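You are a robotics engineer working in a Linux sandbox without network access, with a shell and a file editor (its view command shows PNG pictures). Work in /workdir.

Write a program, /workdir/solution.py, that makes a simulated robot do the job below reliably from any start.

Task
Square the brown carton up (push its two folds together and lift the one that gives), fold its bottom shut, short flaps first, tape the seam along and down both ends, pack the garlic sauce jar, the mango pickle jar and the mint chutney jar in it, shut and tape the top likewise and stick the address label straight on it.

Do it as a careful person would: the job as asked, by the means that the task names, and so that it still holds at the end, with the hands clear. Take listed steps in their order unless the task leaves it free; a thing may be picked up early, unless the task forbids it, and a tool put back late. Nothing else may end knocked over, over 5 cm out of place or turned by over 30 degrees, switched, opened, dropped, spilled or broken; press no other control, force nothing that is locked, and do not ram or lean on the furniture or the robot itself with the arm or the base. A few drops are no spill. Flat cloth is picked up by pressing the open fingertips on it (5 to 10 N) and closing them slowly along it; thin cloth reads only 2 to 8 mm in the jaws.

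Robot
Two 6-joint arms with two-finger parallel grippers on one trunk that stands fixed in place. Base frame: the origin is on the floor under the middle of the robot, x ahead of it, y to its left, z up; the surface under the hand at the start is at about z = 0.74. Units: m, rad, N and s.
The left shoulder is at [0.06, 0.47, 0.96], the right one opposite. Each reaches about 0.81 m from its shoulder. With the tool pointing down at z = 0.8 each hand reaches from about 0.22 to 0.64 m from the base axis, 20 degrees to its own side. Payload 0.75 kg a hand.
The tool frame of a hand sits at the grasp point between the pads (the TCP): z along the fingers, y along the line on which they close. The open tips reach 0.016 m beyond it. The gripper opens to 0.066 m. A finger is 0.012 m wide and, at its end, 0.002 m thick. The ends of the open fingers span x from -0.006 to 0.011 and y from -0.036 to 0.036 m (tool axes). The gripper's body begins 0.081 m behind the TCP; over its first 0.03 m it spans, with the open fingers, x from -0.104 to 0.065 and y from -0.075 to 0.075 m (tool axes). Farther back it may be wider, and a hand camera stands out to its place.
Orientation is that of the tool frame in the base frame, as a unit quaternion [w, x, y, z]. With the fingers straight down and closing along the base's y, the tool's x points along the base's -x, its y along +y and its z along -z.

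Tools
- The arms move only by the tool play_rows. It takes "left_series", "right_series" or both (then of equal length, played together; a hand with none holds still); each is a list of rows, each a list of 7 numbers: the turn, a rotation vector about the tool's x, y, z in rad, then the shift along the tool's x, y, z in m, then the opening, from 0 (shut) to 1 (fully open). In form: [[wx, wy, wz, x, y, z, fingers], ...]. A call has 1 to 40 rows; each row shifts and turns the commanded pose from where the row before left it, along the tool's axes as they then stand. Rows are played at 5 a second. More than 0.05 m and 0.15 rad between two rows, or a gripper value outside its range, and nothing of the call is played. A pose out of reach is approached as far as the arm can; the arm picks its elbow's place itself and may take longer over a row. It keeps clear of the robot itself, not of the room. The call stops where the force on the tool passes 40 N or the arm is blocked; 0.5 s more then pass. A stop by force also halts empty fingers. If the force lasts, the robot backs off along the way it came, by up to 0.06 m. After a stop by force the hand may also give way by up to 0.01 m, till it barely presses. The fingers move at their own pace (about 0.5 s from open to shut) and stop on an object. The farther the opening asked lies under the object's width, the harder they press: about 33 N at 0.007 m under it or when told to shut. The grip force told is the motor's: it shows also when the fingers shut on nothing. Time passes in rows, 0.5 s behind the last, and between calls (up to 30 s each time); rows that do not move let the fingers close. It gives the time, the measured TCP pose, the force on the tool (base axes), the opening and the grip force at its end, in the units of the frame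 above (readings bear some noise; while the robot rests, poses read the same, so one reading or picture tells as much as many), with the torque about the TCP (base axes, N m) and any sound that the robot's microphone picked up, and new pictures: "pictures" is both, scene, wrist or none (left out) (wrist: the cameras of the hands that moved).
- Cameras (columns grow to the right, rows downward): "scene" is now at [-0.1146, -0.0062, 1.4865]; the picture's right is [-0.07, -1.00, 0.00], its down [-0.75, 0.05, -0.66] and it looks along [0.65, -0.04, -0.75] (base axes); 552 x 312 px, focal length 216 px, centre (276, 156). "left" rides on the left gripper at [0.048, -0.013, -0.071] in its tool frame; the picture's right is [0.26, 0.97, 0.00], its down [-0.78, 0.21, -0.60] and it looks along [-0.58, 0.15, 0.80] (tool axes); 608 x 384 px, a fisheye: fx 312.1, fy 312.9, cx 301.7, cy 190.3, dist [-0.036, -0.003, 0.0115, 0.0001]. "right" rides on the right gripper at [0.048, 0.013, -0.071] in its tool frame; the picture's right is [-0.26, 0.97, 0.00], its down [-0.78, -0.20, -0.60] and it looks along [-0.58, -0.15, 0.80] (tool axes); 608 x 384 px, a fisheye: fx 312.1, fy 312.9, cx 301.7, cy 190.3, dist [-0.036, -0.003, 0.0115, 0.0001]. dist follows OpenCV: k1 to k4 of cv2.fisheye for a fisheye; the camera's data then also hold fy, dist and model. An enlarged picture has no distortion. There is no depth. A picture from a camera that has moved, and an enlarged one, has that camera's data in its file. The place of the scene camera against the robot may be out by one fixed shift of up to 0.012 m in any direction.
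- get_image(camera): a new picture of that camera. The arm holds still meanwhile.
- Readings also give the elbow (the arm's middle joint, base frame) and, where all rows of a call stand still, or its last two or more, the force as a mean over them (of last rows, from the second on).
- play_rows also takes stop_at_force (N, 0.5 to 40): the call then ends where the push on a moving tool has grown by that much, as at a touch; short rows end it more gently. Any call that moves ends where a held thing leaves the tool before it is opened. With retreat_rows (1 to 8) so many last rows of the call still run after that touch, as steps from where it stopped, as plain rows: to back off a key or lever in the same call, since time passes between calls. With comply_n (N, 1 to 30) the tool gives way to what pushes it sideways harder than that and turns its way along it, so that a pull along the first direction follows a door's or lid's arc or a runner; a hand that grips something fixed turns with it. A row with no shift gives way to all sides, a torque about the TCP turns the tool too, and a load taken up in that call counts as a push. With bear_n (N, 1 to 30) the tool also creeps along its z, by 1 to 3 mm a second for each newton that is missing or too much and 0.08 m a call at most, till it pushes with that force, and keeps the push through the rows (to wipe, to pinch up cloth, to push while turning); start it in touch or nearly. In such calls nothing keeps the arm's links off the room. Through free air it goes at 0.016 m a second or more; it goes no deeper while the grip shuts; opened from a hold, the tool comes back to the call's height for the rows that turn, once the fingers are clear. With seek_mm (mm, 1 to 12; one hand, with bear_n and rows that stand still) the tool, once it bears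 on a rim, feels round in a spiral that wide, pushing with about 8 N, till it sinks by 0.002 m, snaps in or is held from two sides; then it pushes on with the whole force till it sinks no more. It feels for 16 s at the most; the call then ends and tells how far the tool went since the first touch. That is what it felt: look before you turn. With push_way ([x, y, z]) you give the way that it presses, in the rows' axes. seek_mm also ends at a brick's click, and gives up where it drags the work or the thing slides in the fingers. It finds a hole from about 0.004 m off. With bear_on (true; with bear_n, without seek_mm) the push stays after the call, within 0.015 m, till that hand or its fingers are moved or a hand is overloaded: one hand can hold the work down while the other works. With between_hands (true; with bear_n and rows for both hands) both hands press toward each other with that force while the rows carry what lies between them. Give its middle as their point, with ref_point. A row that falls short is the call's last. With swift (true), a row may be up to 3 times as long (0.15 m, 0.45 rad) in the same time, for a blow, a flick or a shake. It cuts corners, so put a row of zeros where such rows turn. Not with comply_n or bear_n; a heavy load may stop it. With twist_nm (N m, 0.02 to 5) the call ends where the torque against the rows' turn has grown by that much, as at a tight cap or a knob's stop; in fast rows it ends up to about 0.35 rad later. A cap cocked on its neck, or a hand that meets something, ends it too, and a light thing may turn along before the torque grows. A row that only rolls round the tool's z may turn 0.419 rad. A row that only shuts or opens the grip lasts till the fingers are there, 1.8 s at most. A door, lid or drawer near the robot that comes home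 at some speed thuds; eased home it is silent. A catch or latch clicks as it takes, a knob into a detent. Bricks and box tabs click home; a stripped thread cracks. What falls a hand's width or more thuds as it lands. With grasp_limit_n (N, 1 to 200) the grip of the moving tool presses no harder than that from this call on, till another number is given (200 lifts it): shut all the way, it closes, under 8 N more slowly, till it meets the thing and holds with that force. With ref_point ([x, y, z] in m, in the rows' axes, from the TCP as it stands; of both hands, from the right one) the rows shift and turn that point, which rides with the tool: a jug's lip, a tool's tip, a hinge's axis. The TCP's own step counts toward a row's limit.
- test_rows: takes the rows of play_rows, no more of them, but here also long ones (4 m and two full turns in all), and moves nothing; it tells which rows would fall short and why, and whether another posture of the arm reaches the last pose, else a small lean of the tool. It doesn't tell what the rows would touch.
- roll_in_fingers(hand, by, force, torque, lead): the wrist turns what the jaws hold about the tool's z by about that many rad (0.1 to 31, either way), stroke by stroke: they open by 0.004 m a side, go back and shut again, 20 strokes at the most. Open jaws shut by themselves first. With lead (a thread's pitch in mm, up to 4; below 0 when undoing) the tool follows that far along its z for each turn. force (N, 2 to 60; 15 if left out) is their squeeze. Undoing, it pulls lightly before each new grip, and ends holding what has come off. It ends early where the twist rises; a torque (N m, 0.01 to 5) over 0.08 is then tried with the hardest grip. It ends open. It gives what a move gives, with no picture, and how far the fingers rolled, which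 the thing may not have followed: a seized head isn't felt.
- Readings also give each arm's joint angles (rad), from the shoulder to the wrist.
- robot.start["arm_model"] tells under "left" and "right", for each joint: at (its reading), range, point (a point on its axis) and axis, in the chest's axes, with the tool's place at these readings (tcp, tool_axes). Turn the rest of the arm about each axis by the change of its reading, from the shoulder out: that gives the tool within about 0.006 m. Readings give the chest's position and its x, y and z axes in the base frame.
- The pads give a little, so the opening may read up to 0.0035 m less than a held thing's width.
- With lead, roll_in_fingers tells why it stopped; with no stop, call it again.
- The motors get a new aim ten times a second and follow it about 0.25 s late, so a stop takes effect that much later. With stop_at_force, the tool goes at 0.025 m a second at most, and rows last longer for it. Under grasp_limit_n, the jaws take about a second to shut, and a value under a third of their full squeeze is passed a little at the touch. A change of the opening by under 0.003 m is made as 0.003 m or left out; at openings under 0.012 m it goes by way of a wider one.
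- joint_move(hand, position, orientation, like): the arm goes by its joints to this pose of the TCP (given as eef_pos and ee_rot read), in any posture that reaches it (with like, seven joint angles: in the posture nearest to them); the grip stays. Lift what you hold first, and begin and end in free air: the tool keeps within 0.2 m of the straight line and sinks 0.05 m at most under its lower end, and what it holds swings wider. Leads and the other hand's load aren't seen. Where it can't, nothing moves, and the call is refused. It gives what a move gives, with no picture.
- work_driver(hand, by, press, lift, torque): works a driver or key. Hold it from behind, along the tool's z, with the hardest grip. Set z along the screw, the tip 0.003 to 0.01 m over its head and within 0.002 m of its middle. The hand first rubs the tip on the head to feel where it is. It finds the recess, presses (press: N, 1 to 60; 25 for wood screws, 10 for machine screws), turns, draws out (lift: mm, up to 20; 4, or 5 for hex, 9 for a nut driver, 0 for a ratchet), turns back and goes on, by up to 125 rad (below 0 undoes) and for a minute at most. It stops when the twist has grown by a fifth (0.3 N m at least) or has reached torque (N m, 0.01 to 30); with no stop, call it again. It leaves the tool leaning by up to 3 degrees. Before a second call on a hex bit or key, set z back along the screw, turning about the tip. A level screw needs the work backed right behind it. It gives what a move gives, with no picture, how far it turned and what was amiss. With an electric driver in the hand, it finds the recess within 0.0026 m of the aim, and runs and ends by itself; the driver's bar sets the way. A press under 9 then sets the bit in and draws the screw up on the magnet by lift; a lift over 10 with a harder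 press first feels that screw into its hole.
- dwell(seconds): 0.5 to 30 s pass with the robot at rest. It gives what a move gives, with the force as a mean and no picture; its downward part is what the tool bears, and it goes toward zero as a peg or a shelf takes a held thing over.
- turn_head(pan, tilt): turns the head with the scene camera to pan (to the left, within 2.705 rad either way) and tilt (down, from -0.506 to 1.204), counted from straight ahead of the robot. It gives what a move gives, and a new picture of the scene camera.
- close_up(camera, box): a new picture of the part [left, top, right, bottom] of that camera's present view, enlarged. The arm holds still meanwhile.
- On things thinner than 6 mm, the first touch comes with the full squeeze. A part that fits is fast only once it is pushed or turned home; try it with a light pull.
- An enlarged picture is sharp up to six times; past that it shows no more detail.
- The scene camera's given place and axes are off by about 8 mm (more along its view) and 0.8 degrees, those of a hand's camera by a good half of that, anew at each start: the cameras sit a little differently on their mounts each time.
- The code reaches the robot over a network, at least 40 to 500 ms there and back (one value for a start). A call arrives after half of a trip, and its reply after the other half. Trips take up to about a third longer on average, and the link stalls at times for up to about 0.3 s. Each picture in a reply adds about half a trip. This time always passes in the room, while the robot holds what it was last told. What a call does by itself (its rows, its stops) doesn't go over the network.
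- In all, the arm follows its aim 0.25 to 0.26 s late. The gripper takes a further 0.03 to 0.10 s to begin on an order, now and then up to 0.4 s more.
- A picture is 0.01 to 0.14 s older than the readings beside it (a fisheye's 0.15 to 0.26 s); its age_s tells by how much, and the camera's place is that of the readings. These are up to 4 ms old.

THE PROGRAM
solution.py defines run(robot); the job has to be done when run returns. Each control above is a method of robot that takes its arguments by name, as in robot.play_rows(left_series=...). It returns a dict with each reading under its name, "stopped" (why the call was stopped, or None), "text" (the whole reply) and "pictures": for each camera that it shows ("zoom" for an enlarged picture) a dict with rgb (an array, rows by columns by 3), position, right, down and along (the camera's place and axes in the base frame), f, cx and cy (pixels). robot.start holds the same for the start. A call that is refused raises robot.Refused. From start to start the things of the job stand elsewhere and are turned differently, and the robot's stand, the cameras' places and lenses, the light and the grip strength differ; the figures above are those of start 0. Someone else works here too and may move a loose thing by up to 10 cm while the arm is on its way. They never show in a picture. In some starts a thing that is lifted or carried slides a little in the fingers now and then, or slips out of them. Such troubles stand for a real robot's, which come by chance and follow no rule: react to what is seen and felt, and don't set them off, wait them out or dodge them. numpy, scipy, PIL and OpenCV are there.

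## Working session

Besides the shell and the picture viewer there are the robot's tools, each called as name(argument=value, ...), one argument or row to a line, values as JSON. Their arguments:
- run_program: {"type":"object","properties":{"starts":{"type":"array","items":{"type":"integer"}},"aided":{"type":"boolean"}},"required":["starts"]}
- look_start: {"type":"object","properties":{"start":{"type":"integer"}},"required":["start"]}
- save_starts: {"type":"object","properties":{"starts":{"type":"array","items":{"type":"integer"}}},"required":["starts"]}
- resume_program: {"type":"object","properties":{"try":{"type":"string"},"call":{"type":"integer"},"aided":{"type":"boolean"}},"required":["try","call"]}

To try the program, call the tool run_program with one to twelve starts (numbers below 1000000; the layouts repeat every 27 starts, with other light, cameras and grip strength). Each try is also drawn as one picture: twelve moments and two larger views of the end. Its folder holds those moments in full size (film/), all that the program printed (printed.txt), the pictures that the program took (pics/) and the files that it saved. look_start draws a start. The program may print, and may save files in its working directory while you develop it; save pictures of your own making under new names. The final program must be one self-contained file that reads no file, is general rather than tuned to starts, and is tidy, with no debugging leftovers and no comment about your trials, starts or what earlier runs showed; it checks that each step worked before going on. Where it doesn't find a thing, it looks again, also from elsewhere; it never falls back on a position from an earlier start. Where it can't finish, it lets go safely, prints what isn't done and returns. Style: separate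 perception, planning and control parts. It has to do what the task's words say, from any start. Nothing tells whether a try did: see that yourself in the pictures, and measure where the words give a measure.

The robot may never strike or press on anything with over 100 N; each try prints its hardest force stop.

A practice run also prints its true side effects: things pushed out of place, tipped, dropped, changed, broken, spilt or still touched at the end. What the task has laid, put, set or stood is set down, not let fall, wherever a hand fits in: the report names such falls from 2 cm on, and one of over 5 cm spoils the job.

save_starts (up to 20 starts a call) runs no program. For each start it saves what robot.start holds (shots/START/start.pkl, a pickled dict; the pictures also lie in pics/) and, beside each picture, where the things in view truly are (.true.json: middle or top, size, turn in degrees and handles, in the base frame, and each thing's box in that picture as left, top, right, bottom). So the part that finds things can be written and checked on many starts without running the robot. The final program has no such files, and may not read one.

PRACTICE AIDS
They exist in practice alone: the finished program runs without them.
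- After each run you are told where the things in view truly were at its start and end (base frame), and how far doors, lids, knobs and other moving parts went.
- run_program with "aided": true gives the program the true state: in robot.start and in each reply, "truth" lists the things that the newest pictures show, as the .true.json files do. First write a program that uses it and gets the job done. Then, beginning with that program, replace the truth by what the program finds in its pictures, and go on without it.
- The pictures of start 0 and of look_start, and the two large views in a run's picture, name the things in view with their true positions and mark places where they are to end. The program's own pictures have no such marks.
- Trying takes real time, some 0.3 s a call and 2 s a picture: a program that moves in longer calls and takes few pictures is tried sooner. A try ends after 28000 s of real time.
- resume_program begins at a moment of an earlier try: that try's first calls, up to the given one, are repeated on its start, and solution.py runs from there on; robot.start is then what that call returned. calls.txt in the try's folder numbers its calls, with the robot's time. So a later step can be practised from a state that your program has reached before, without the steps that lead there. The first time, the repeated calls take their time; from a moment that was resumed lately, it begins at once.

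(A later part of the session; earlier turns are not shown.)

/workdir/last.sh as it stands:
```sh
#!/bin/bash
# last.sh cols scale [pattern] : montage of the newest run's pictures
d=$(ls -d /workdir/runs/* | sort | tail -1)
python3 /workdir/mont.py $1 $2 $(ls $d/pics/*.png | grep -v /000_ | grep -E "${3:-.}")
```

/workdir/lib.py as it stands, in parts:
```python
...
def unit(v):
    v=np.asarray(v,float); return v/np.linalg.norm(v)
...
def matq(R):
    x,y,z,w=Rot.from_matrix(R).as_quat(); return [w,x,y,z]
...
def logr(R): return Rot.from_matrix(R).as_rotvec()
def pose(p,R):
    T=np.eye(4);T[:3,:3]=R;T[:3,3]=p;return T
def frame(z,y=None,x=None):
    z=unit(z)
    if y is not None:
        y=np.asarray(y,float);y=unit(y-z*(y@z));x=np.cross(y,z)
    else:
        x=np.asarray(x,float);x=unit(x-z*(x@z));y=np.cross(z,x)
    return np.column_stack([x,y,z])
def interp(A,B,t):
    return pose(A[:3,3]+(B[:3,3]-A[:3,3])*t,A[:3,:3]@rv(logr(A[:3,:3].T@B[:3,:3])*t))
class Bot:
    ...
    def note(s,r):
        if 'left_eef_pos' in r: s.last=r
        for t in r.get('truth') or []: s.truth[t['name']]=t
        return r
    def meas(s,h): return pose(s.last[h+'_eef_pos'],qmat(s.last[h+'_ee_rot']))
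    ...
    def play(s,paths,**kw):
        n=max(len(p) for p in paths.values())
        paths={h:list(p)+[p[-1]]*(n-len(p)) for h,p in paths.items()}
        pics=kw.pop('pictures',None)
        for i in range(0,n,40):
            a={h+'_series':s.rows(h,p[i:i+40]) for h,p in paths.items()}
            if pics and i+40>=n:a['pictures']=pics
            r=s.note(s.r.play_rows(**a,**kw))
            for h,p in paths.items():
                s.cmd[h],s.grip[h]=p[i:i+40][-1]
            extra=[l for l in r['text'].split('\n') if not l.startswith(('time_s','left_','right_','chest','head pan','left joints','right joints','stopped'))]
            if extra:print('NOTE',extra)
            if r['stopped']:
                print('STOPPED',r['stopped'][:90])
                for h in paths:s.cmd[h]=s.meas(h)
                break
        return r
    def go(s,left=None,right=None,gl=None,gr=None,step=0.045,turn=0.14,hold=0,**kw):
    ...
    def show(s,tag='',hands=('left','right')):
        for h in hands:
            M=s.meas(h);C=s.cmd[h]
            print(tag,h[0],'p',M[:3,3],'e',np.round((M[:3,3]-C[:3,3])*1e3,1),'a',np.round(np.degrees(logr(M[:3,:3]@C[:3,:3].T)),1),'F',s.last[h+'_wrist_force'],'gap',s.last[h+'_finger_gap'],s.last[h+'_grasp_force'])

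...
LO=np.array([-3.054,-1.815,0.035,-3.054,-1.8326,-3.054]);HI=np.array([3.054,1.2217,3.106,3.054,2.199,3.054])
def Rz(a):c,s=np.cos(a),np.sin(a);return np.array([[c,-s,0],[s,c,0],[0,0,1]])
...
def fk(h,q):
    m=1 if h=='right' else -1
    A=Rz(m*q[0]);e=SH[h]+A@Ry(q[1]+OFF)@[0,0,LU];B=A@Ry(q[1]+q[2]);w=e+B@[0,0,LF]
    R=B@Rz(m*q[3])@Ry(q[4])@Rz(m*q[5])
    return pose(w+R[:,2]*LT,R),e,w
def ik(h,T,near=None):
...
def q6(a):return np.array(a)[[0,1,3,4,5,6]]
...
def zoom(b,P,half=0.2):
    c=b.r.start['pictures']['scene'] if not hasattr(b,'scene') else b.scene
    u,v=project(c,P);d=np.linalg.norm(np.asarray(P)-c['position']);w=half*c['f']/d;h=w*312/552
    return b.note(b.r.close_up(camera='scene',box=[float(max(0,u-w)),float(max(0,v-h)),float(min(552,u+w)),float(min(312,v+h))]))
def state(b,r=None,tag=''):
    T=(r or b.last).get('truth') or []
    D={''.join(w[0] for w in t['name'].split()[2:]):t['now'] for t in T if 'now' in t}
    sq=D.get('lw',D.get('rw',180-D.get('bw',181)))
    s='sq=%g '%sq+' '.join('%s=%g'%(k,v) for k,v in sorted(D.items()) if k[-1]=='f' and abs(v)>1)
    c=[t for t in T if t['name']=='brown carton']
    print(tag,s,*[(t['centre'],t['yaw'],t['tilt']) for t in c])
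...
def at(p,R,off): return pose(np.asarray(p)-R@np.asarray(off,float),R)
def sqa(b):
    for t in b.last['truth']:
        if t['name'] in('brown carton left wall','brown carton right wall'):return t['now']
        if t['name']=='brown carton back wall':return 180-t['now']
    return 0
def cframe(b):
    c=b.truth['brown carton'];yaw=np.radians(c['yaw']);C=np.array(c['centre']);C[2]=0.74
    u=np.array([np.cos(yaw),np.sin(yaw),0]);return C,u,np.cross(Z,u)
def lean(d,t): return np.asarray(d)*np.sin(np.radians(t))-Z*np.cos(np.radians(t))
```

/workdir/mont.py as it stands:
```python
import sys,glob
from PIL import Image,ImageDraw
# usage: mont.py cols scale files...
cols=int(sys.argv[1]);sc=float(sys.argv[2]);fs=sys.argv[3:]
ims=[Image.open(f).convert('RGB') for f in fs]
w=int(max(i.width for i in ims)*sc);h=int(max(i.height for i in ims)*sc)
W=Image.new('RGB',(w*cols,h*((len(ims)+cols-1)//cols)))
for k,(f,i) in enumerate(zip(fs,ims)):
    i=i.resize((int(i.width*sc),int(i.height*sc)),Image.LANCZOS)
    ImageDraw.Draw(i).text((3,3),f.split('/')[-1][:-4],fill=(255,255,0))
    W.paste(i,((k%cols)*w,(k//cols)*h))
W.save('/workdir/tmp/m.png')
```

View /workdir/tmp/m.png

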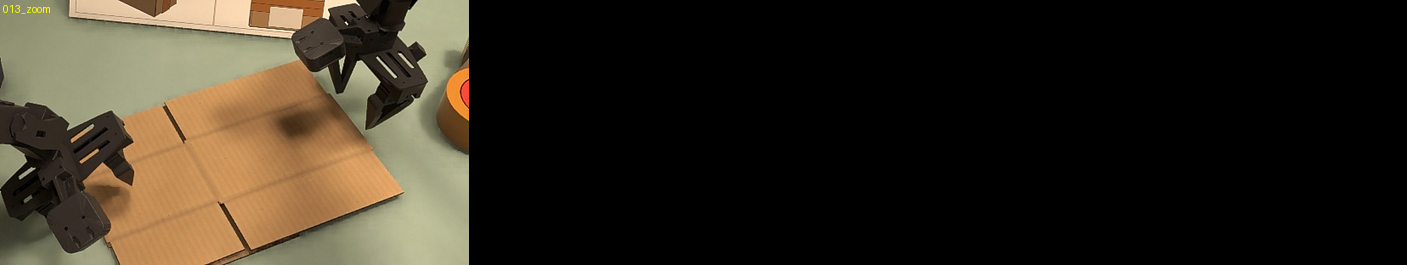

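```bash
cd /workdir; python3 - <<'EOF'
s=open('lib.py').read()
s=s.replace("""        pics=kw.pop('pictures',None)
""","""        pics=kw.pop('pictures',None)
        m=max(int(np.ceil(max(np.linalg.norm(p[0][0][:3,3]-s.cmd[h][:3,3])/0.048,np.linalg.norm(logr(s.cmd[h][:3,:3].T@p[0][0][:3,:3]))/0.145))) for h,p in paths.items())
        if m>1:
            paths={h:[(interp(s.cmd[h],p[0][0],(i+1)/m),p[0][1]) for i in range(m-1)]+p for h,p in paths.items()};n+=m-1
""")
open('lib.py','w').write(s)
EOF
cat > solution.py <<'EOF'
import sys,time
sys.path.insert(0,'/workdir')
from lib import *
def run(robot):
    t0=time.time()
    b=Bot(robot)
    C,u,a=cframe(b)
    RL=frame(lean(u,52),y=u);OL=[0.002,-0.002,0.016]
    RR=lambda t:frame(lean(-u,t),y=-a);OR=[-0.006,0,0.016]
    Lf=C-0.105*u;H=C+0.105*u;Rf=C+0.245*u
    b.go(left=at(Lf-0.025*u+Z*0.15,RL,OL),right=at(Rf+0.025*u+Z*0.15,RR(0),OR),gl=0)
    b.go(left=at(Lf-0.025*u+Z*0.03,RL,OL),right=at(Rf+0.025*u+Z*0.03,RR(0),OR))
    b.go(left=at(Lf-0.015*u-Z*0.006,RL,OL),right=at(Rf+0.02*u-Z*0.008,RR(0),OR),step=0.01);b.show()
    def rep(tag):
        r=b.last;state(b,r,'%s %s %s %s %s'%(tag,r['left_wrist_force'],r['right_wrist_force'],np.round((b.meas('right')-b.cmd['right'])[:3,3]*1e3),r['right_eef_pos']))
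    for d,zl,zr in ((0.025,0,0),(0.04,0,0.02),(0.05,0,0.03),(0.06,0,0.04),(0.07,0.0,0.04)):
        r=b.go(left=at(Lf-0.003*u+Z*(zl-0.002),RL,OL),right=at(Rf-d*u+Z*(zr-0.006),RR(0),OR),step=0.004);rep(d)
        if r['stopped'] or sqa(b)>3:break
    if sqa(b)<3:
        zoom(b,C+0.07*u+Z*0.05,0.28);return
    def arc(th):
        t=np.radians(th)
        return at(H+(0.14*np.cos(t)-0.016)*u+Z*(0.14*np.sin(t)),RR(np.clip(th-10,0,60)*0.8),OR)
    b.go(right=arc(15),step=0.01);rep('15')
    last=15
    for th in (30,60,90,105):
        ts=np.arange(last+3,th+0.1,3)
        b.play({'right':[(arc(t),1) for t in ts]});last=th
        zoom(b,C+0.07*u+Z*0.05,0.28);rep(th)
    for th in (90,75,60):
        b.play({'right':[(arc(t),1) for t in np.arange(last-3,th-0.1,-3)]});last=th;rep(th)
    T=b.cmd['right'].copy();T[:3,3]+=u*0.06+Z*0.0
    b.go(right=T,step=0.01);rep('off')
    b.note(robot.dwell(seconds=10))
    state(b,zoom(b,C+0.07*u+Z*0.05,0.28))
    print(time.time()-t0)
EOF
```

```text
(no output)
```

run_program(
  starts=[0],
  aided=true,
)

```text
start 0: the program ran to its end; ended at 16 s after 9 calls; force stops 0; side effects: none; picture: runs/013_start0/film.png
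truly, at the start (base frame, m): brown carton middle [0.442, -0.068, 0.742], turned -69.0 degrees; garlic sauce jar middle [0.42, 0.348, 0.782], turned -90.0 degrees; brown carton inside top [0.401, -0.085, 0.813], turned -69.0 degrees; mango pickle jar middle [0.42, 0.268, 0.782], turned -90.0 degrees; mint chutney jar middle [0.42, 0.188, 0.782], turned -90.0 degrees; address label middle [0.56, 0.224, 0.815], turned -101.0 degrees; brown carton left bottom flap middle [0.353, -0.066, 0.748], turned to 0.0 degrees (shut 90.0, open 0.0); brown carton front bottom flap middle [0.362, -0.1, 0.742], turned to 0.0 degrees (shut 90.0, open 0.0); brown carton left wall middle [0.429, -0.036, 0.748], turned to 2.0 degrees (shut 90.0, open 0.0); brown carton left top flap middle [0.506, -0.006, 0.748], turned to 0.0 degrees (shut 90.0, open 0.0); brown carton front top flap middle [0.523, -0.037, 0.742], turned to 0.0 degrees (shut 90.0, open 0.0); brown carton back bottom flap middle [0.413, -0.23, 0.751], turned to 0.0 degrees (shut 90.0, open 0.0); brown carton back wall middle [0.493, -0.199, 0.751], turned to 178.0 degrees (shut 90.0, open 0.0); preserves board middle [0.42, 0.268, 0.744], turned -90.0 degrees; brown carton back top flap middle [0.574, -0.167, 0.751], turned to 0.0 degrees (shut 90.0, open 0.0); label feeder middle [0.592, 0.217, 0.777], turned -101.0 degrees
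truly, at the end (base frame, m): brown carton middle [0.442, -0.068, 0.742], turned -69.0 degrees; garlic sauce jar middle [0.42, 0.348, 0.782], turned -90.0 degrees; brown carton inside top [0.401, -0.085, 0.813], turned -69.0 degrees; mango pickle jar middle [0.42, 0.268, 0.782], turned -90.0 degrees; mint chutney jar middle [0.42, 0.188, 0.782], turned -90.0 degrees; address label middle [0.56, 0.224, 0.815], turned -101.0 degrees; brown carton back wall middle [0.493, -0.199, 0.751], turned to 178.0 degrees (shut 90.0, open 0.0); brown carton back bottom flap middle [0.413, -0.23, 0.751], turned to 0.0 degrees (shut 90.0, open 0.0); brown carton back top flap middle [0.574, -0.167, 0.751], turned to 0.0 degrees (shut 90.0, open 0.0); brown carton left wall middle [0.429, -0.036, 0.748], turned to 2.0 degrees (shut 90.0, open 0.0); brown carton left top flap middle [0.506, -0.006, 0.748], turned to 0.0 degrees (shut 90.0, open 0.0); brown carton left bottom flap middle [0.353, -0.066, 0.748], turned to 0.0 degrees (shut 90.0, open 0.0); brown carton front top flap middle [0.523, -0.037, 0.742], turned to 0.0 degrees (shut 90.0, open 0.0); brown carton front bottom flap middle [0.362, -0.1, 0.742], turned to 0.0 degrees (shut 90.0, open 0.0); preserves board middle [0.42, 0.268, 0.744], turned -90.0 degrees; red tape gun middle [0.477, -0.486, 0.769], turned 16.0 degrees
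truly, parts that move: brown carton left bottom flap turns from 90 (shut) to 0 (open) degrees: 0 at the start, 0 to 0 on the way, 0 at the end; brown carton front bottom flap turns from 90 (shut) to 0 (open) degrees: 0 at the start, 0 to 0 on the way, 0 at the end; brown carton left wall turns from 90 (shut) to 0 (open) degrees: 2 at the start, 2 to 2 on the way, 2 at the end; brown carton left top flap turns from 90 (shut) to 0 (open) degrees: 0 at the start, 0 to 0 on the way, 0 at the end; brown carton front top flap turns from 90 (shut) to 0 (open) degrees: 0 at the start, 0 to 0 on the way, 0 at the end; brown carton back bottom flap turns from 90 (shut) to 0 (open) degrees: 0 at the start, 0 to 0 on the way, 0 at the end; brown carton back wall turns from 90 (shut) to 0 (open) degrees: 178 at the start, 178 to 178 on the way, 178 at the end; brown carton back top flap turns from 90 (shut) to 0 (open) degrees: 0 at the start, 0 to 0 on the way, 0 at the end
NOTE ['left hand out of reach, approached as far as the arm can: row 20 (row 20: joint 6 at its end (1 is at the shoulder); short by 0.013 m and 0.105 rad)']
NOTE ['left hand out of reach, approached as far as the arm can: row 1 (row 1: joint 6 at its end (1 is at the shoulder); short by 0.038 m and 0.0 rad)']
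NOTE ['left hand out of reach, approached as far as the arm can: row 2 (row 2: joint 6 at its end (1 is at the shoulder); short by 0.01 m and 0.017 rad)']
 l p [0.3915 0.0843 0.9078] e [ -1.6  30.4 162.4] a [ 0.5  6.4 12.7] F [-7.0, 8.0, 4.0] gap 0.0 25.6
 r p [ 0.5324 -0.3095  0.8572] e [ -6.7  11.5 109.2] a [ 0.8 -0.3 -5.6] F [4.1, 0.6, 4.9] gap 0.0659 0.1
0.025 [-8.9, 9.0, 2.9] [-17.8, -8.1, -0.4] [ -6.  12. 107.] [0.5168, -0.2672, 0.8569] sq=2  ([0.442, -0.068, 0.742], -69.0, 0)
0.04 [-7.5, 8.0, 2.4] [-11.2, -6.8, -3.6] [-6. 11. 97.] [0.5116, -0.2544, 0.8668] sq=2  ([0.442, -0.068, 0.742], -69.0, 0)
0.05 [-6.0, 6.9, 2.6] [-9.1, -5.5, -5.6] [-5. 11. 95.] [0.5091, -0.2444, 0.8746] sq=2  ([0.442, -0.068, 0.742], -69.0, 0)
0.06 [-5.7, 6.9, 1.8] [-6.1, -3.7, -7.2] [-5. 11. 93.] [0.5059, -0.2351, 0.8827] sq=2  ([0.442, -0.068, 0.742], -69.0, 0)
0.07 [-5.7, 5.4, 2.1] [-11.7, -5.9, -4.8] [-3. 12. 97.] [0.5036, -0.2252, 0.8867] sq=2  ([0.442, -0.068, 0.742], -69.0, 0)
```

```bash
cd /workdir; ./last.sh 3 0.85
```

```text
(no output)
```

View /workdir/tmp/m.png

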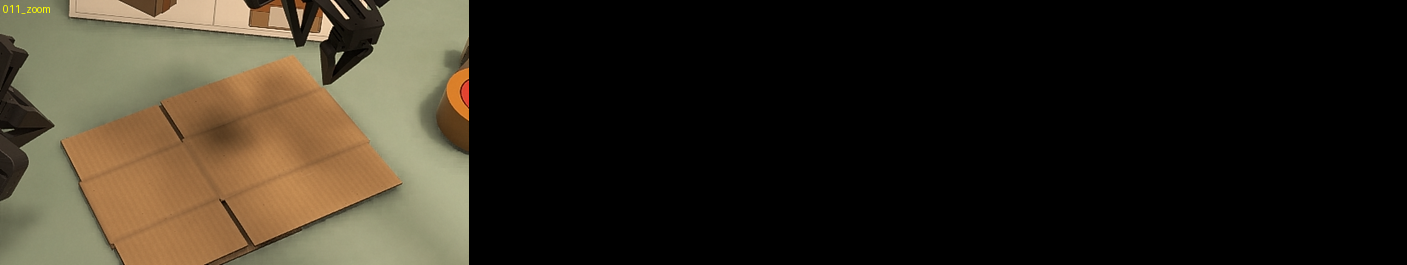

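```bash
cd /workdir; python3 -c "
from lib import *
yaw=np.radians(-69);u=np.array([np.cos(yaw),np.sin(yaw),0]);C=np.array([.442,-.068,.74])
for t in (30,52):
  for s in (1,-1):
    R=frame(lean(u,t),y=s*u);T=at(C-0.13*u+Z*0.05,R,[0,0,0.016]);print(t,s,ik('left',T),R[:,0])
"
cat > solution.py <<'EOF'
import sys,time,pickle
sys.path.insert(0,'/workdir')
from lib import *
def run(robot):
    t0=time.time()
    b=Bot(robot)
    rng=np.random.default_rng(0)
    log=[]
    Q={h:q6(b.last[h+'_joint angles']) for h in('left','right')}
    for k in range(40):
        paths={};tq={}
        for h,m in(('left',1),('right',-1)):
            while True:
                if k%4==0:
                    p=np.array([rng.uniform(.3,.5),m*rng.uniform(.15,.3),rng.uniform(.95,1.1)])
                    z=unit(-Z+[rng.uniform(-.4,.8),-m*rng.uniform(-.3,1),0])
                    q=ik(h,pose(p,frame(z,y=[0,1,0])@Rz(rng.uniform(-1,1))))
                else:
                    q=Q[h]+rng.choice([-1,1],6)*rng.uniform(0.005,0.08,6)
                if q is not None and (q>LO+.2).all() and (q<HI-.2).all() and q[4]>.4 and q[2]>.5:break
            tq[h]=q
        n=int(max(np.abs(tq[h]-Q[h]).sum() for h in Q)/0.12)+2
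        paths={h:[(fk(h,Q[h]+(tq[h]-Q[h])*(i+1)/n)[0],1) for i in range(n)] for h in Q}
        r=b.play(paths)
        r2=b.note(robot.dwell(seconds=0.5))
        for h in Q:log.append((h,Q[h],tq[h],q6(r[h+'_joint angles']),q6(r2[h+'_joint angles']),r2[h+'_wrist_force'],r2[h+'_torque']))
        Q=tq
    pickle.dump(log,open('log.pkl','wb'))
    print(time.time()-t0)
EOF
```

```text
30 1 [ 0.8167  0.5713  1.7431  0.528   0.3845 -2.4062] [0.9336 0.3584 0.    ]
30 -1 [0.8167 0.5713 1.7431 0.528  0.3845 0.7354] [-0.9336 -0.3584  0.    ]
52 1 [0.7543 0.5879 1.9896 2.2389 0.4518 2.1324] [0.9336 0.3584 0.    ]
52 -1 [ 0.7543  0.5879  1.9896  2.2389  0.4518 -1.0091] [-0.9336 -0.3584  0.    ]
```

run_program(
  starts=[0,1],
)

```text
start 0: the program ran to its end; ended at 160 s after 81 calls; force stops 0; side effects: none; picture: runs/014_start0/film.png
truly, at the start (base frame, m): brown carton middle [0.442, -0.068, 0.742], turned -69.0 degrees; garlic sauce jar middle [0.42, 0.348, 0.782], turned -90.0 degrees; brown carton inside top [0.401, -0.085, 0.813], turned -69.0 degrees; mango pickle jar middle [0.42, 0.268, 0.782], turned -90.0 degrees; mint chutney jar middle [0.42, 0.188, 0.782], turned -90.0 degrees; address label middle [0.56, 0.224, 0.815], turned -101.0 degrees; brown carton left bottom flap middle [0.353, -0.066, 0.748], turned to 0.0 degrees (shut 90.0, open 0.0); brown carton front bottom flap middle [0.362, -0.1, 0.742], turned to 0.0 degrees (shut 90.0, open 0.0); brown carton left wall middle [0.429, -0.036, 0.748], turned to 2.0 degrees (shut 90.0, open 0.0); brown carton left top flap middle [0.506, -0.006, 0.748], turned to 0.0 degrees (shut 90.0, open 0.0); brown carton front top flap middle [0.523, -0.037, 0.742], turned to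 0.0 degrees (shut 90.0, open 0.0); brown carton back bottom flap middle [0.413, -0.23, 0.751], turned to 0.0 degrees (shut 90.0, open 0.0); brown carton back wall middle [0.493, -0.199, 0.751], turned to 178.0 degrees (shut 90.0, open 0.0); preserves board middle [0.42, 0.268, 0.744], turned -90.0 degrees; brown carton back top flap middle [0.574, -0.167, 0.751], turned to 0.0 degrees (shut 90.0, open 0.0); label feeder middle [0.592, 0.217, 0.777], turned -101.0 degrees
truly, at the end (base frame, m): brown carton middle [0.442, -0.068, 0.742], turned -69.0 degrees; garlic sauce jar middle [0.42, 0.348, 0.782], turned -90.0 degrees; brown carton inside top [0.401, -0.085, 0.813], turned -69.0 degrees; mango pickle jar middle [0.42, 0.268, 0.782], turned -90.0 degrees; mint chutney jar middle [0.42, 0.188, 0.782], turned -90.0 degrees; address label middle [0.56, 0.224, 0.815], turned -101.0 degrees; brown carton back bottom flap middle [0.413, -0.23, 0.751], turned to 0.0 degrees (shut 90.0, open 0.0); brown carton back wall middle [0.493, -0.199, 0.751], turned to 178.0 degrees (shut 90.0, open 0.0); brown carton front bottom flap middle [0.362, -0.1, 0.742], turned to 0.0 degrees (shut 90.0, open 0.0); brown carton left bottom flap middle [0.353, -0.066, 0.748], turned to 0.0 degrees (shut 90.0, open 0.0); red tape gun middle [0.477, -0.486, 0.769], turned 16.0 degrees; brown carton back top flap middle [0.574, -0.167, 0.751], turned to 0.0 degrees (shut 90.0, open 0.0); brown carton left wall middle [0.429, -0.036, 0.748], turned to 2.0 degrees (shut 90.0, open 0.0); preserves board middle [0.42, 0.268, 0.744], turned -90.0 degrees; brown carton front top flap middle [0.523, -0.037, 0.742], turned to 0.0 degrees (shut 90.0, open 0.0); brown carton left top flap middle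 [0.506, -0.006, 0.748], turned to 0.0 degrees (shut 90.0, open 0.0)
truly, parts that move: brown carton left bottom flap turns from 90 (shut) to 0 (open) degrees: 0 at the start, 0 to 0 on the way, 0 at the end; brown carton front bottom flap turns from 90 (shut) to 0 (open) degrees: 0 at the start, 0 to 0 on the way, 0 at the end; brown carton left wall turns from 90 (shut) to 0 (open) degrees: 2 at the start, 2 to 2 on the way, 2 at the end; brown carton left top flap turns from 90 (shut) to 0 (open) degrees: 0 at the start, 0 to 0 on the way, 0 at the end; brown carton front top flap turns from 90 (shut) to 0 (open) degrees: 0 at the start, 0 to 0 on the way, 0 at the end; brown carton back bottom flap turns from 90 (shut) to 0 (open) degrees: 0 at the start, 0 to 0 on the way, 0 at the end; brown carton back wall turns from 90 (shut) to 0 (open) degrees: 178 at the start, 178 to 178 on the way, 178 at the end; brown carton back top flap turns from 90 (shut) to 0 (open) degrees: 0 at the start, 0 to 0 on the way, 0 at the end
203.19261932373047

start 1: the program ran to its end; ended at 153 s after 81 calls; force stops 0; side effects: none; picture: runs/014_start1/film.png
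truly, at the start (base frame, m): brown carton middle [0.475, -0.11, 0.742], turned -97.0 degrees; garlic sauce jar middle [0.437, 0.245, 0.782], turned -115.0 degrees; brown carton inside top [0.431, -0.105, 0.813], turned -97.0 degrees; mango pickle jar middle [0.403, 0.172, 0.782], turned -115.0 degrees; mint chutney jar middle [0.369, 0.1, 0.782], turned -115.0 degrees; address label middle [0.591, 0.178, 0.815], turned -105.0 degrees; preserves board middle [0.403, 0.172, 0.744], turned -115.0 degrees; label feeder middle [0.623, 0.169, 0.777], turned -105.0 degrees; brown carton left bottom flap middle [0.397, -0.065, 0.748], turned to 0.0 degrees (shut 90.0, open 0.0); brown carton front bottom flap middle [0.389, -0.1, 0.742], turned to 0.0 degrees (shut 90.0, open 0.0); brown carton back bottom flap middle [0.372, -0.238, 0.751], turned to 0.0 degrees (shut 90.0, open 0.0); brown carton left wall middle [0.479, -0.075, 0.748], turned to 2.0 degrees (shut 90.0, open 0.0); red napkin middle [0.628, 0.426, 0.755], its own corners [[0.659, 0.46, 0.741], [0.709, 0.41, 0.741], [0.672, 0.348, 0.741], [0.536, 0.502, 0.741]], 32% lying open; brown carton back wall middle [0.458, -0.249, 0.751], turned to 178.0 degrees (shut 90.0, open 0.0); brown carton left top flap middle [0.561, -0.085, 0.748], turned to 0.0 degrees (shut 90.0, open 0.0); brown carton front top flap middle [0.561, -0.121, 0.742], turned to 0.0 degrees (shut 90.0, open 0.0)
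truly, at the end (base frame, m): brown carton middle [0.475, -0.11, 0.742], turned -97.0 degrees; garlic sauce jar middle [0.437, 0.245, 0.782], turned -115.0 degrees; brown carton inside top [0.431, -0.105, 0.813], turned -97.0 degrees; mango pickle jar middle [0.403, 0.172, 0.782], turned -115.0 degrees; mint chutney jar middle [0.369, 0.1, 0.782], turned -115.0 degrees; address label middle [0.591, 0.178, 0.815], turned -105.0 degrees; brown carton back bottom flap middle [0.372, -0.238, 0.751], turned to 0.0 degrees (shut 90.0, open 0.0); brown carton back wall middle [0.458, -0.249, 0.751], turned to 178.0 degrees (shut 90.0, open 0.0); brown carton back top flap middle [0.544, -0.259, 0.751], turned to 0.0 degrees (shut 90.0, open 0.0); brown carton front bottom flap middle [0.389, -0.1, 0.742], turned to 0.0 degrees (shut 90.0, open 0.0); brown carton left bottom flap middle [0.397, -0.065, 0.748], turned to 0.0 degrees (shut 90.0, open 0.0); red tape gun middle [0.459, -0.518, 0.769], turned 26.0 degrees; brown carton left wall middle [0.479, -0.075, 0.748], turned to 2.0 degrees (shut 90.0, open 0.0); brown carton front top flap middle [0.561, -0.121, 0.742], turned to 0.0 degrees (shut 90.0, open 0.0); brown carton left top flap middle [0.561, -0.085, 0.748], turned to 0.0 degrees (shut 90.0, open 0.0); preserves board middle [0.403, 0.172, 0.744], turned -115.0 degrees
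truly, parts that move: brown carton left bottom flap turns from 90 (shut) to 0 (open) degrees: 0 at the start, 0 to 0 on the way, 0 at the end; brown carton front bottom flap turns from 90 (shut) to 0 (open) degrees: 0 at the start, 0 to 0 on the way, 0 at the end; brown carton back bottom flap turns from 90 (shut) to 0 (open) degrees: 0 at the start, 0 to 0 on the way, 0 at the end; brown carton left wall turns from 90 (shut) to 0 (open) degrees: 2 at the start, 2 to 2 on the way, 2 at the end; brown carton back wall turns from 90 (shut) to 0 (open) degrees: 178 at the start, 178 to 178 on the way, 178 at the end; brown carton left top flap turns from 90 (shut) to 0 (open) degrees: 0 at the start, 0 to 0 on the way, 0 at the end; brown carton front top flap turns from 90 (shut) to 0 (open) degrees: 0 at the start, 0 to 0 on the way, 0 at the end; brown carton back top flap turns from 90 (shut) to 0 (open) degrees: 0 at the start, 0 to 0 on the way, 0 at the end
197.24056029319763
```

```bash
cd /workdir; cat > tmp/an.py <<'EOF'
import sys;sys.path.insert(0,'/workdir')
from lib import *
import pickle,glob
for d in sorted(glob.glob('runs/*'))[-2:]:
  log=pickle.load(open(d+'/log.pkl','rb'))
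  for h in('left','right'):
    L=[l for l in log if l[0]==h]
    q0,q1,m1,m2=[np.array([l[i] for l in L]) for i in(1,2,3,4)]
    e=(m2-q1)*1e3;s=np.sign(q1-q0);big=np.abs(q1-q0)>0.035
    print(d,h,'late creep rms',np.round(((m2-m1)*1e3).std(0),1))
    for j in range(6):
        p=e[big[:,j]&(s[:,j]>0),j];n=e[big[:,j]&(s[:,j]<0),j]
        print('  j%d up %.1f+-%.1f down %.1f+-%.1f'%(j,p.mean(),p.std(),n.mean(),n.std()))
    # stiffness
    tau=[]
    for l in L:
        T=fk(h,l[4])[0];J=np.zeros((6,6))
        for j in range(6):
            dq=np.zeros(6);dq[j]=1e-5;T2=fk(h,l[4]+dq)[0];J[:3,j]=(T2-T)[:3,3]/1e-5;J[3:,j]=logr(T2[:3,:3]@T[:3,:3].T)/1e-5
        tau.append(J.T@np.r_[l[5],l[6]])
    tau=np.array(tau)
    print('  k,off',[tuple(np.round(np.polyfit(e[:,j]/1e3,tau[:,j],1),2).tolist()) for j in range(6)])
EOF
python3 tmp/an.py
```

```text
runs/014_start0 left late creep rms [1.  1.6 1.5 1.3 1.5 1.1]
  j0 up -0.2+-3.1 down 3.3+-3.9
  j1 up -8.1+-4.3 down 18.3+-7.0
  j2 up -7.1+-3.5 down 3.9+-4.6
  j3 up -7.9+-4.5 down -0.5+-4.3
  j4 up -0.4+-4.7 down 8.3+-2.8
  j5 up 0.0+-4.0 down 2.6+-2.6
  k,off [(-21.04, 0.1), (51.72, 0.22), (301.38, 0.73), (16.21, 0.01), (3.34, -0.03), (1.15, -0.02)]
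runs/014_start0 right late creep rms [1.4 1.7 2.3 2.5 2.  2.5]
  j0 up -10.5+-4.1 down -7.7+-4.7
  j1 up -11.2+-5.5 down 17.6+-7.0
  j2 up -8.5+-4.4 down 4.7+-7.3
  j3 up 13.7+-7.5 down 13.8+-4.8
  j4 up 5.5+-5.3 down 10.5+-5.7
  j5 up -13.6+-4.8 down -8.7+-7.4
  k,off [(19.89, 0.1), (70.06, 0.3), (203.08, 0.72), (5.79, -0.02), (-27.92, 0.48), (2.02, 0.02)]
runs/014_start1 left late creep rms [1.3 1.2 1.8 1.5 1.4 0.9]
  j0 up -1.8+-3.3 down 2.4+-3.9
  j1 up -9.1+-3.2 down 16.8+-7.5
  j2 up -6.0+-3.2 down 5.9+-3.0
  j3 up -4.6+-5.8 down 2.4+-3.8
  j4 up -2.6+-3.2 down 6.5+-3.0
  j5 up -3.7+-5.4 down 2.6+-5.0
  k,off [(23.97, -0.05), (53.89, 0.23), (295.34, 0.02), (1.64, -0.06), (28.13, -0.21), (1.4, -0.01)]
runs/014_start1 right late creep rms [1.2 1.4 2.  1.8 1.5 2.4]
  j0 up -10.1+-2.9 down -6.2+-3.4
  j1 up -10.0+-7.3 down 20.6+-7.1
  j2 up -4.6+-7.8 down 4.6+-9.1
  j3 up 15.4+-7.3 down 15.0+-3.6
  j4 up 0.5+-4.5 down 8.7+-4.7
  j5 up -13.5+-7.3 down -10.3+-6.2
  k,off [(19.96, 0.17), (57.2, 0.07), (105.25, 0.24), (2.13, 0.03), (-25.42, 0.32), (3.32, 0.04)]
```

```bash
cd /workdir; stat -c '%y %n' runs/014_start*/{solution.py,log.pkl,printed.txt,film.png} runs/013_start0/film.png tmp/an.py | cut -c12-19,36-
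```

```text
21:26:09 runs/014_start0/solution.py
21:26:10 runs/014_start1/solution.py
21:29:33 runs/014_start0/log.pkl
21:29:28 runs/014_start1/log.pkl
21:29:33 runs/014_start0/printed.txt
21:29:28 runs/014_start1/printed.txt
00:00:00 runs/014_start0/film.png
00:00:00 runs/014_start1/film.png
00:00:00 runs/013_start0/film.png
21:29:49 tmp/an.py
```

```bash
cd /workdir; cat >> lib.py <<'EOF'

def qnow(b,h): return q6(b.last[h+'_joint angles'])
def sync(b,h):
    T=b.meas(h)
    b.note(b.r.joint_move(hand=h,position=[float(v) for v in T[:3,3]],orientation=[float(v) for v in matq(T[:3,:3])],like=b.last[h+'_joint angles']));b.cmd[h]=T
def jpath(h,q0,q1):
    P=[fk(h,q0+(q1-q0)*t)[0] for t in np.linspace(0,1,41)]
    s=max(max(np.linalg.norm(B[:3,3]-A[:3,3])/0.045,np.linalg.norm(logr(A[:3,:3].T@B[:3,:3]))/0.14) for A,B in zip(P,P[1:]))*40
    return max(1,int(np.ceil(max(s,np.abs(q1-q0).max()/0.2))))
def travel(b,gl=None,gr=None,pictures=None,**tg):
    Q={h:(ik(h,b.cmd[h],qnow(b,h)),ik(h,T)) for h,T in tg.items()}
    for h,(q0,q1) in Q.items():
        assert q1 is not None,h+' unreachable'
        assert (q1>LO).all() and (q1<HI).all(),(h,q1)
    n=max(jpath(h,*q) for h,q in Q.items())
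    g={'left':b.grip['left'] if gl is None else gl,'right':b.grip['right'] if gr is None else gr}
    return b.play({h:[(fk(h,q0+(q1-q0)*(i+1)/n)[0],g[h]) for i in range(n)] for h,(q0,q1) in Q.items()},pictures=pictures)
EOF
python3 - <<'EOF'
s=open('/workdir/solution.py').read()
open('/workdir/solution.py','w').write('''import sys,time
sys.path.insert(0,'/workdir')
from lib import *
def run(robot):
    t0=time.time()
    b=Bot(robot)
    C,u,a=cframe(b)
    sync(b,'left');sync(b,'right')
    RL=frame(lean(u,52),y=-u);OL=[0.002,0.002,0.016]
    RR=lambda t:frame(lean(-u,t),y=-a);OR=[-0.006,0,0.016]
    Lf=C-0.105*u;H=C+0.105*u;Rf=C+0.245*u
    travel(b,left=at(Lf-0.025*u+Z*0.15,RL,OL),right=at(Rf+0.025*u+Z*0.15,RR(0),OR),gl=0)
    b.go(left=at(Lf-0.025*u+Z*0.03,RL,OL),right=at(Rf+0.025*u+Z*0.03,RR(0),OR))
    b.go(left=at(Lf-0.015*u-Z*0.006,RL,OL),right=at(Rf+0.02*u-Z*0.008,RR(0),OR),step=0.01);b.show()
    def rep(tag):
        r=b.last;state(b,r,'%s %s %s %s'%(tag,r['left_wrist_force'],r['right_wrist_force'],np.round((b.meas('right')-b.cmd['right'])[:3,3]*1e3)))
    for d,zl,zr in ((0.025,0,0),(0.04,0,0.02),(0.05,0,0.03),(0.06,0,0.04),(0.07,0.0,0.04)):
        r=b.go(left=at(Lf-0.003*u+Z*(zl-0.002),RL,OL),right=at(Rf-d*u+Z*(zr-0.006),RR(0),OR),step=0.004);rep(d)
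        if r['stopped'] or sqa(b)>3:break
    if sqa(b)<3:
        zoom(b,C+0.07*u+Z*0.05,0.28);return
    def arc(th):
        t=np.radians(th)
        return at(H+(0.14*np.cos(t)-0.016)*u+Z*(0.14*np.sin(t)),RR(np.clip(th-10,0,60)*0.8),OR)
    b.go(right=arc(15),step=0.01);rep('15')
    last=15
    for th in (30,60,90,105):
        ts=np.arange(last+3,th+0.1,3)
        b.play({'right':[(arc(t),1) for t in ts]});last=th
        zoom(b,C+0.07*u+Z*0.05,0.28);rep(th)
    for th in (90,75,60):
        b.play({'right':[(arc(t),1) for t in np.arange(last-3,th-0.1,-3)]});last=th;rep(th)
    T=b.cmd['right'].copy();T[:3,3]+=u*0.06+Z*0.0
    b.go(right=T,step=0.01);rep('off')
    b.note(robot.dwell(seconds=10))
    state(b,zoom(b,C+0.07*u+Z*0.05,0.28))
    print(time.time()-t0)
''')
EOF
```

```text
(no output)
```

run_program(
  starts=[0],
  aided=true,
)

```text
start 0: the program ran to its end; ended at 18 s after 11 calls; force stops 0; side effects: parcel board is still touched; parcel mint is still touched; picture: runs/015_start0/film.png
truly, at the start (base frame, m): brown carton middle [0.442, -0.068, 0.742], turned -69.0 degrees; garlic sauce jar middle [0.42, 0.348, 0.782], turned -90.0 degrees; brown carton inside top [0.401, -0.085, 0.813], turned -69.0 degrees; mango pickle jar middle [0.42, 0.268, 0.782], turned -90.0 degrees; mint chutney jar middle [0.42, 0.188, 0.782], turned -90.0 degrees; address label middle [0.56, 0.224, 0.815], turned -101.0 degrees; brown carton left bottom flap middle [0.353, -0.066, 0.748], turned to 0.0 degrees (shut 90.0, open 0.0); brown carton front bottom flap middle [0.362, -0.1, 0.742], turned to 0.0 degrees (shut 90.0, open 0.0); brown carton left wall middle [0.429, -0.036, 0.748], turned to 2.0 degrees (shut 90.0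, open 0.0); brown carton left top flap middle [0.506, -0.006, 0.748], turned to 0.0 degrees (shut 90.0, open 0.0); brown carton front top flap middle [0.523, -0.037, 0.742], turned to 0.0 degrees (shut 90.0, open 0.0); brown carton back bottom flap middle [0.413, -0.23, 0.751], turned to 0.0 degrees (shut 90.0, open 0.0); brown carton back wall middle [0.493, -0.199, 0.751], turned to 178.0 degrees (shut 90.0, open 0.0); preserves board middle [0.42, 0.268, 0.744], turned -90.0 degrees; brown carton back top flap middle [0.574, -0.167, 0.751], turned to 0.0 degrees (shut 90.0, open 0.0); label feeder middle [0.592, 0.217, 0.777], turned -101.0 degrees
truly, at the end (base frame, m): brown carton middle [0.419, -0.01, 0.742], turned -69.0 degrees; garlic sauce jar middle [0.417, 0.334, 0.782], turned -87.0 degrees; brown carton inside top [0.378, -0.026, 0.813], turned -69.0 degrees; mango pickle jar middle [0.421, 0.255, 0.782], turned -87.0 degrees; mint chutney jar middle [0.431, 0.17, 0.785], turned -92.0 degrees; address label middle [0.56, 0.224, 0.815], turned -101.0 degrees; brown carton left wall middle [0.407, 0.023, 0.748], turned to 2.0 degrees (shut 90.0, open 0.0); brown carton right wall middle [0.482, -0.174, 0.744], turned to 2.0 degrees (shut 90.0, open 0.0); brown carton left top flap middle [0.484, 0.052, 0.748], turned to 0.0 degrees (shut 90.0, open 0.0); brown carton left bottom flap middle [0.33, -0.007, 0.748], turned to 0.0 degrees (shut 90.0, open 0.0); brown carton front top flap middle [0.5, 0.021, 0.742], turned to 0.0 degrees (shut 90.0, open 0.0); brown carton right bottom flap middle [0.405, -0.203, 0.744], turned to -0.0 degrees (shut 90.0, open 0.0); brown carton back wall middle [0.47, -0.141, 0.751], turned to 178.0 degrees (shut 90.0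, open 0.0); brown carton front bottom flap middle [0.339, -0.041, 0.742], turned to 0.0 degrees (shut 90.0, open 0.0); brown carton right top flap middle [0.559, -0.144, 0.744], turned to -0.0 degrees (shut 90.0, open 0.0); brown carton back bottom flap middle [0.389, -0.172, 0.751], turned to 0.0 degrees (shut 90.0, open 0.0)
truly, parts that move: brown carton left bottom flap turns from 90 (shut) to 0 (open) degrees: 0 at the start, 0 to 0 on the way, 0 at the end; brown carton front bottom flap turns from 90 (shut) to 0 (open) degrees: 0 at the start, 0 to 0 on the way, 0 at the end; brown carton left wall turns from 90 (shut) to 0 (open) degrees: 2 at the start, 2 to 2 on the way, 2 at the end; brown carton left top flap turns from 90 (shut) to 0 (open) degrees: 0 at the start, 0 to 0 on the way, 0 at the end; brown carton front top flap turns from 90 (shut) to 0 (open) degrees: 0 at the start, 0 to 0 on the way, 0 at the end; brown carton back bottom flap turns from 90 (shut) to 0 (open) degrees: 0 at the start, 0 to 0 on the way, 0 at the end; brown carton back wall turns from 90 (shut) to 0 (open) degrees: 178 at the start, 178 to 178 on the way, 178 at the end; brown carton back top flap turns from 90 (shut) to 0 (open) degrees: 0 at the start, 0 to 0 on the way, 0 at the end
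 l p [0.4029 0.0558 0.7634] e [ 6.1  0.4 18. ] a [-0.4 -3.  -0.9] F [-10.9, 14.6, 34.1] gap 0.0 26.1
 r p [ 0.5404 -0.3243  0.7552] e [ 1.3 -3.3  7.2] a [-0.3  0.  -0.1] F [3.1, -0.5, 20.1] gap 0.0659 0.1
0.025 [-10.4, 15.5, 24.9] [7.6, -15.3, 15.7] [ 13. -29.   6.] sq=2  ([0.442, -0.068, 0.742], -69.0, 0)
0.04 [-6.6, 12.4, 23.4] [7.8, 1.8, -1.3] [ -2.  -5. -14.] sq=2  ([0.435, -0.035, 0.742], -72.0, 0)
0.05 [-6.7, 11.0, 23.6] [8.3, 4.1, -6.9] [ -7.  -6. -23.] sq=2  ([0.429, -0.025, 0.742], -71.0, 0)
0.06 [-4.7, 11.2, 24.2] [-0.1, -0.6, -7.5] [-10.  -7. -25.] sq=2  ([0.425, -0.018, 0.742], -71.0, 0)
0.07 [-5.5, 9.6, 22.3] [-5.4, -3.7, -5.4] [ -9.  -6. -23.] sq=2  ([0.419, -0.01, 0.742], -69.0, 0)
```

```bash
cd /workdir; ./last.sh 3 0.85
```

```text
(no output)
```

View /workdir/tmp/m.png

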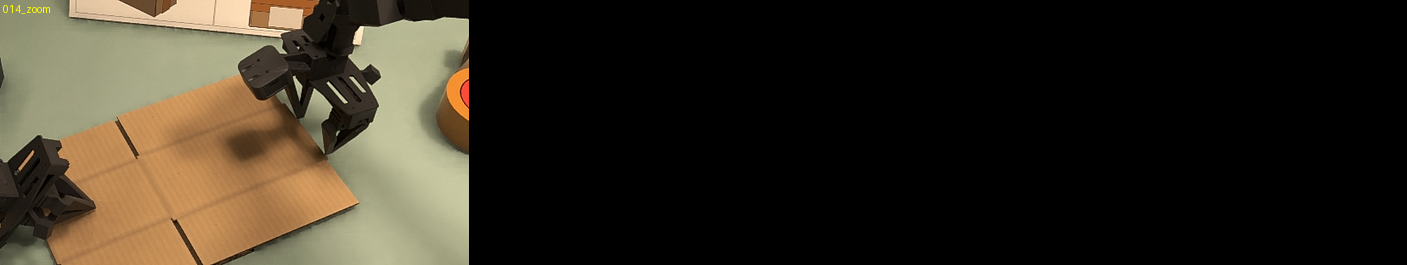

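```bash
cd /workdir; cat > solution.py <<'EOF'
import sys,time
sys.path.insert(0,'/workdir')
from lib import *
def run(robot):
    t0=time.time()
    b=Bot(robot)
    C,u,a=cframe(b)
    sync(b,'left');sync(b,'right')
    RL=lambda t:frame(lean(u,t),y=-u);OL=lambda g:[0.002,0.001+0.033*g,0.016]
    RR=lambda t:frame(lean(-u,t),y=-a);OR=[-0.006,0,0.016]
    Lf=C-0.105*u;H=C+0.105*u;Rf=C+0.245*u
    travel(b,left=at(Lf-0.025*u+Z*0.15,RL(25),OL(1)),right=at(Rf+0.025*u+Z*0.15,RR(0),OR))
    b.go(left=at(Lf-0.025*u+Z*0.03,RL(25),OL(1)),right=at(Rf+0.025*u+Z*0.03,RR(0),OR))
    b.go(left=at(Lf-0.015*u-Z*0.006,RL(25),OL(1)),right=at(Rf+0.02*u-Z*0.004,RR(0),OR),step=0.01);b.show()
    def rep(tag):
        r=b.last;state(b,r,'%s %s %s %s'%(tag,r['left_wrist_force'],r['right_wrist_force'],np.round((b.meas('right')-b.cmd['right'])[:3,3]*1e3)))
    for d,zl,zr in ((0.025,0,0),(0.04,0,0.02),(0.05,0,0.03),(0.06,0,0.04),(0.07,0.0,0.04)):
        r=b.go(left=at(Lf-0.003*u+Z*(zl-0.002),RL(25),OL(1)),right=at(Rf-d*u+Z*(zr-0.002),RR(0),OR),step=0.004);rep(d)
        if r['stopped'] or sqa(b)>3:break
    if sqa(b)<3:
        zoom(b,C+0.07*u+Z*0.05,0.28);return
    def arc(th,sh=0):
        t=np.radians(th)
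        return at(H+(0.14*np.cos(t)-0.02+sh)*u+Z*(0.14*np.sin(t)+0.003),RR(np.clip(th-10,0,60)*0.8),OR)
    b.go(right=arc(18),step=0.01);rep('18')
    b.play({'left':[(at(Lf-0.003*u,RL(25),OL(g)),g) for g in np.linspace(1,0,12)]});rep('closed')
    last=18
    sh=lambda t:np.clip(t-45,0,50)*0.0016
    for th in (45,75,95,115):
        ts=np.arange(last+3,th+0.1,3)
        b.play({'right':[(arc(t,sh(t)),1) for t in ts],'left':[(at(Lf+(sh(t)-0.003)*u+Z*0.002,RL(25+np.clip(t-45,0,50)*0.7),OL(0)),0) for t in ts]});last=th
        zoom(b,C+0.07*u+Z*0.05,0.28);rep(th)
    for th in (100,85,70):
        b.play({'right':[(arc(t,0.08),1) for t in np.arange(last-3,th-0.1,-3)]});last=th;rep(th)
    T=b.cmd['right'].copy();T[:3,3]+=u*0.03+Z*0.1
    b.go(right=T,step=0.01);rep('off')
    b.note(robot.dwell(seconds=10))
    state(b,zoom(b,C+0.07*u+Z*0.05,0.28))
    print(time.time()-t0)
EOF
```

```text
(no output)
```

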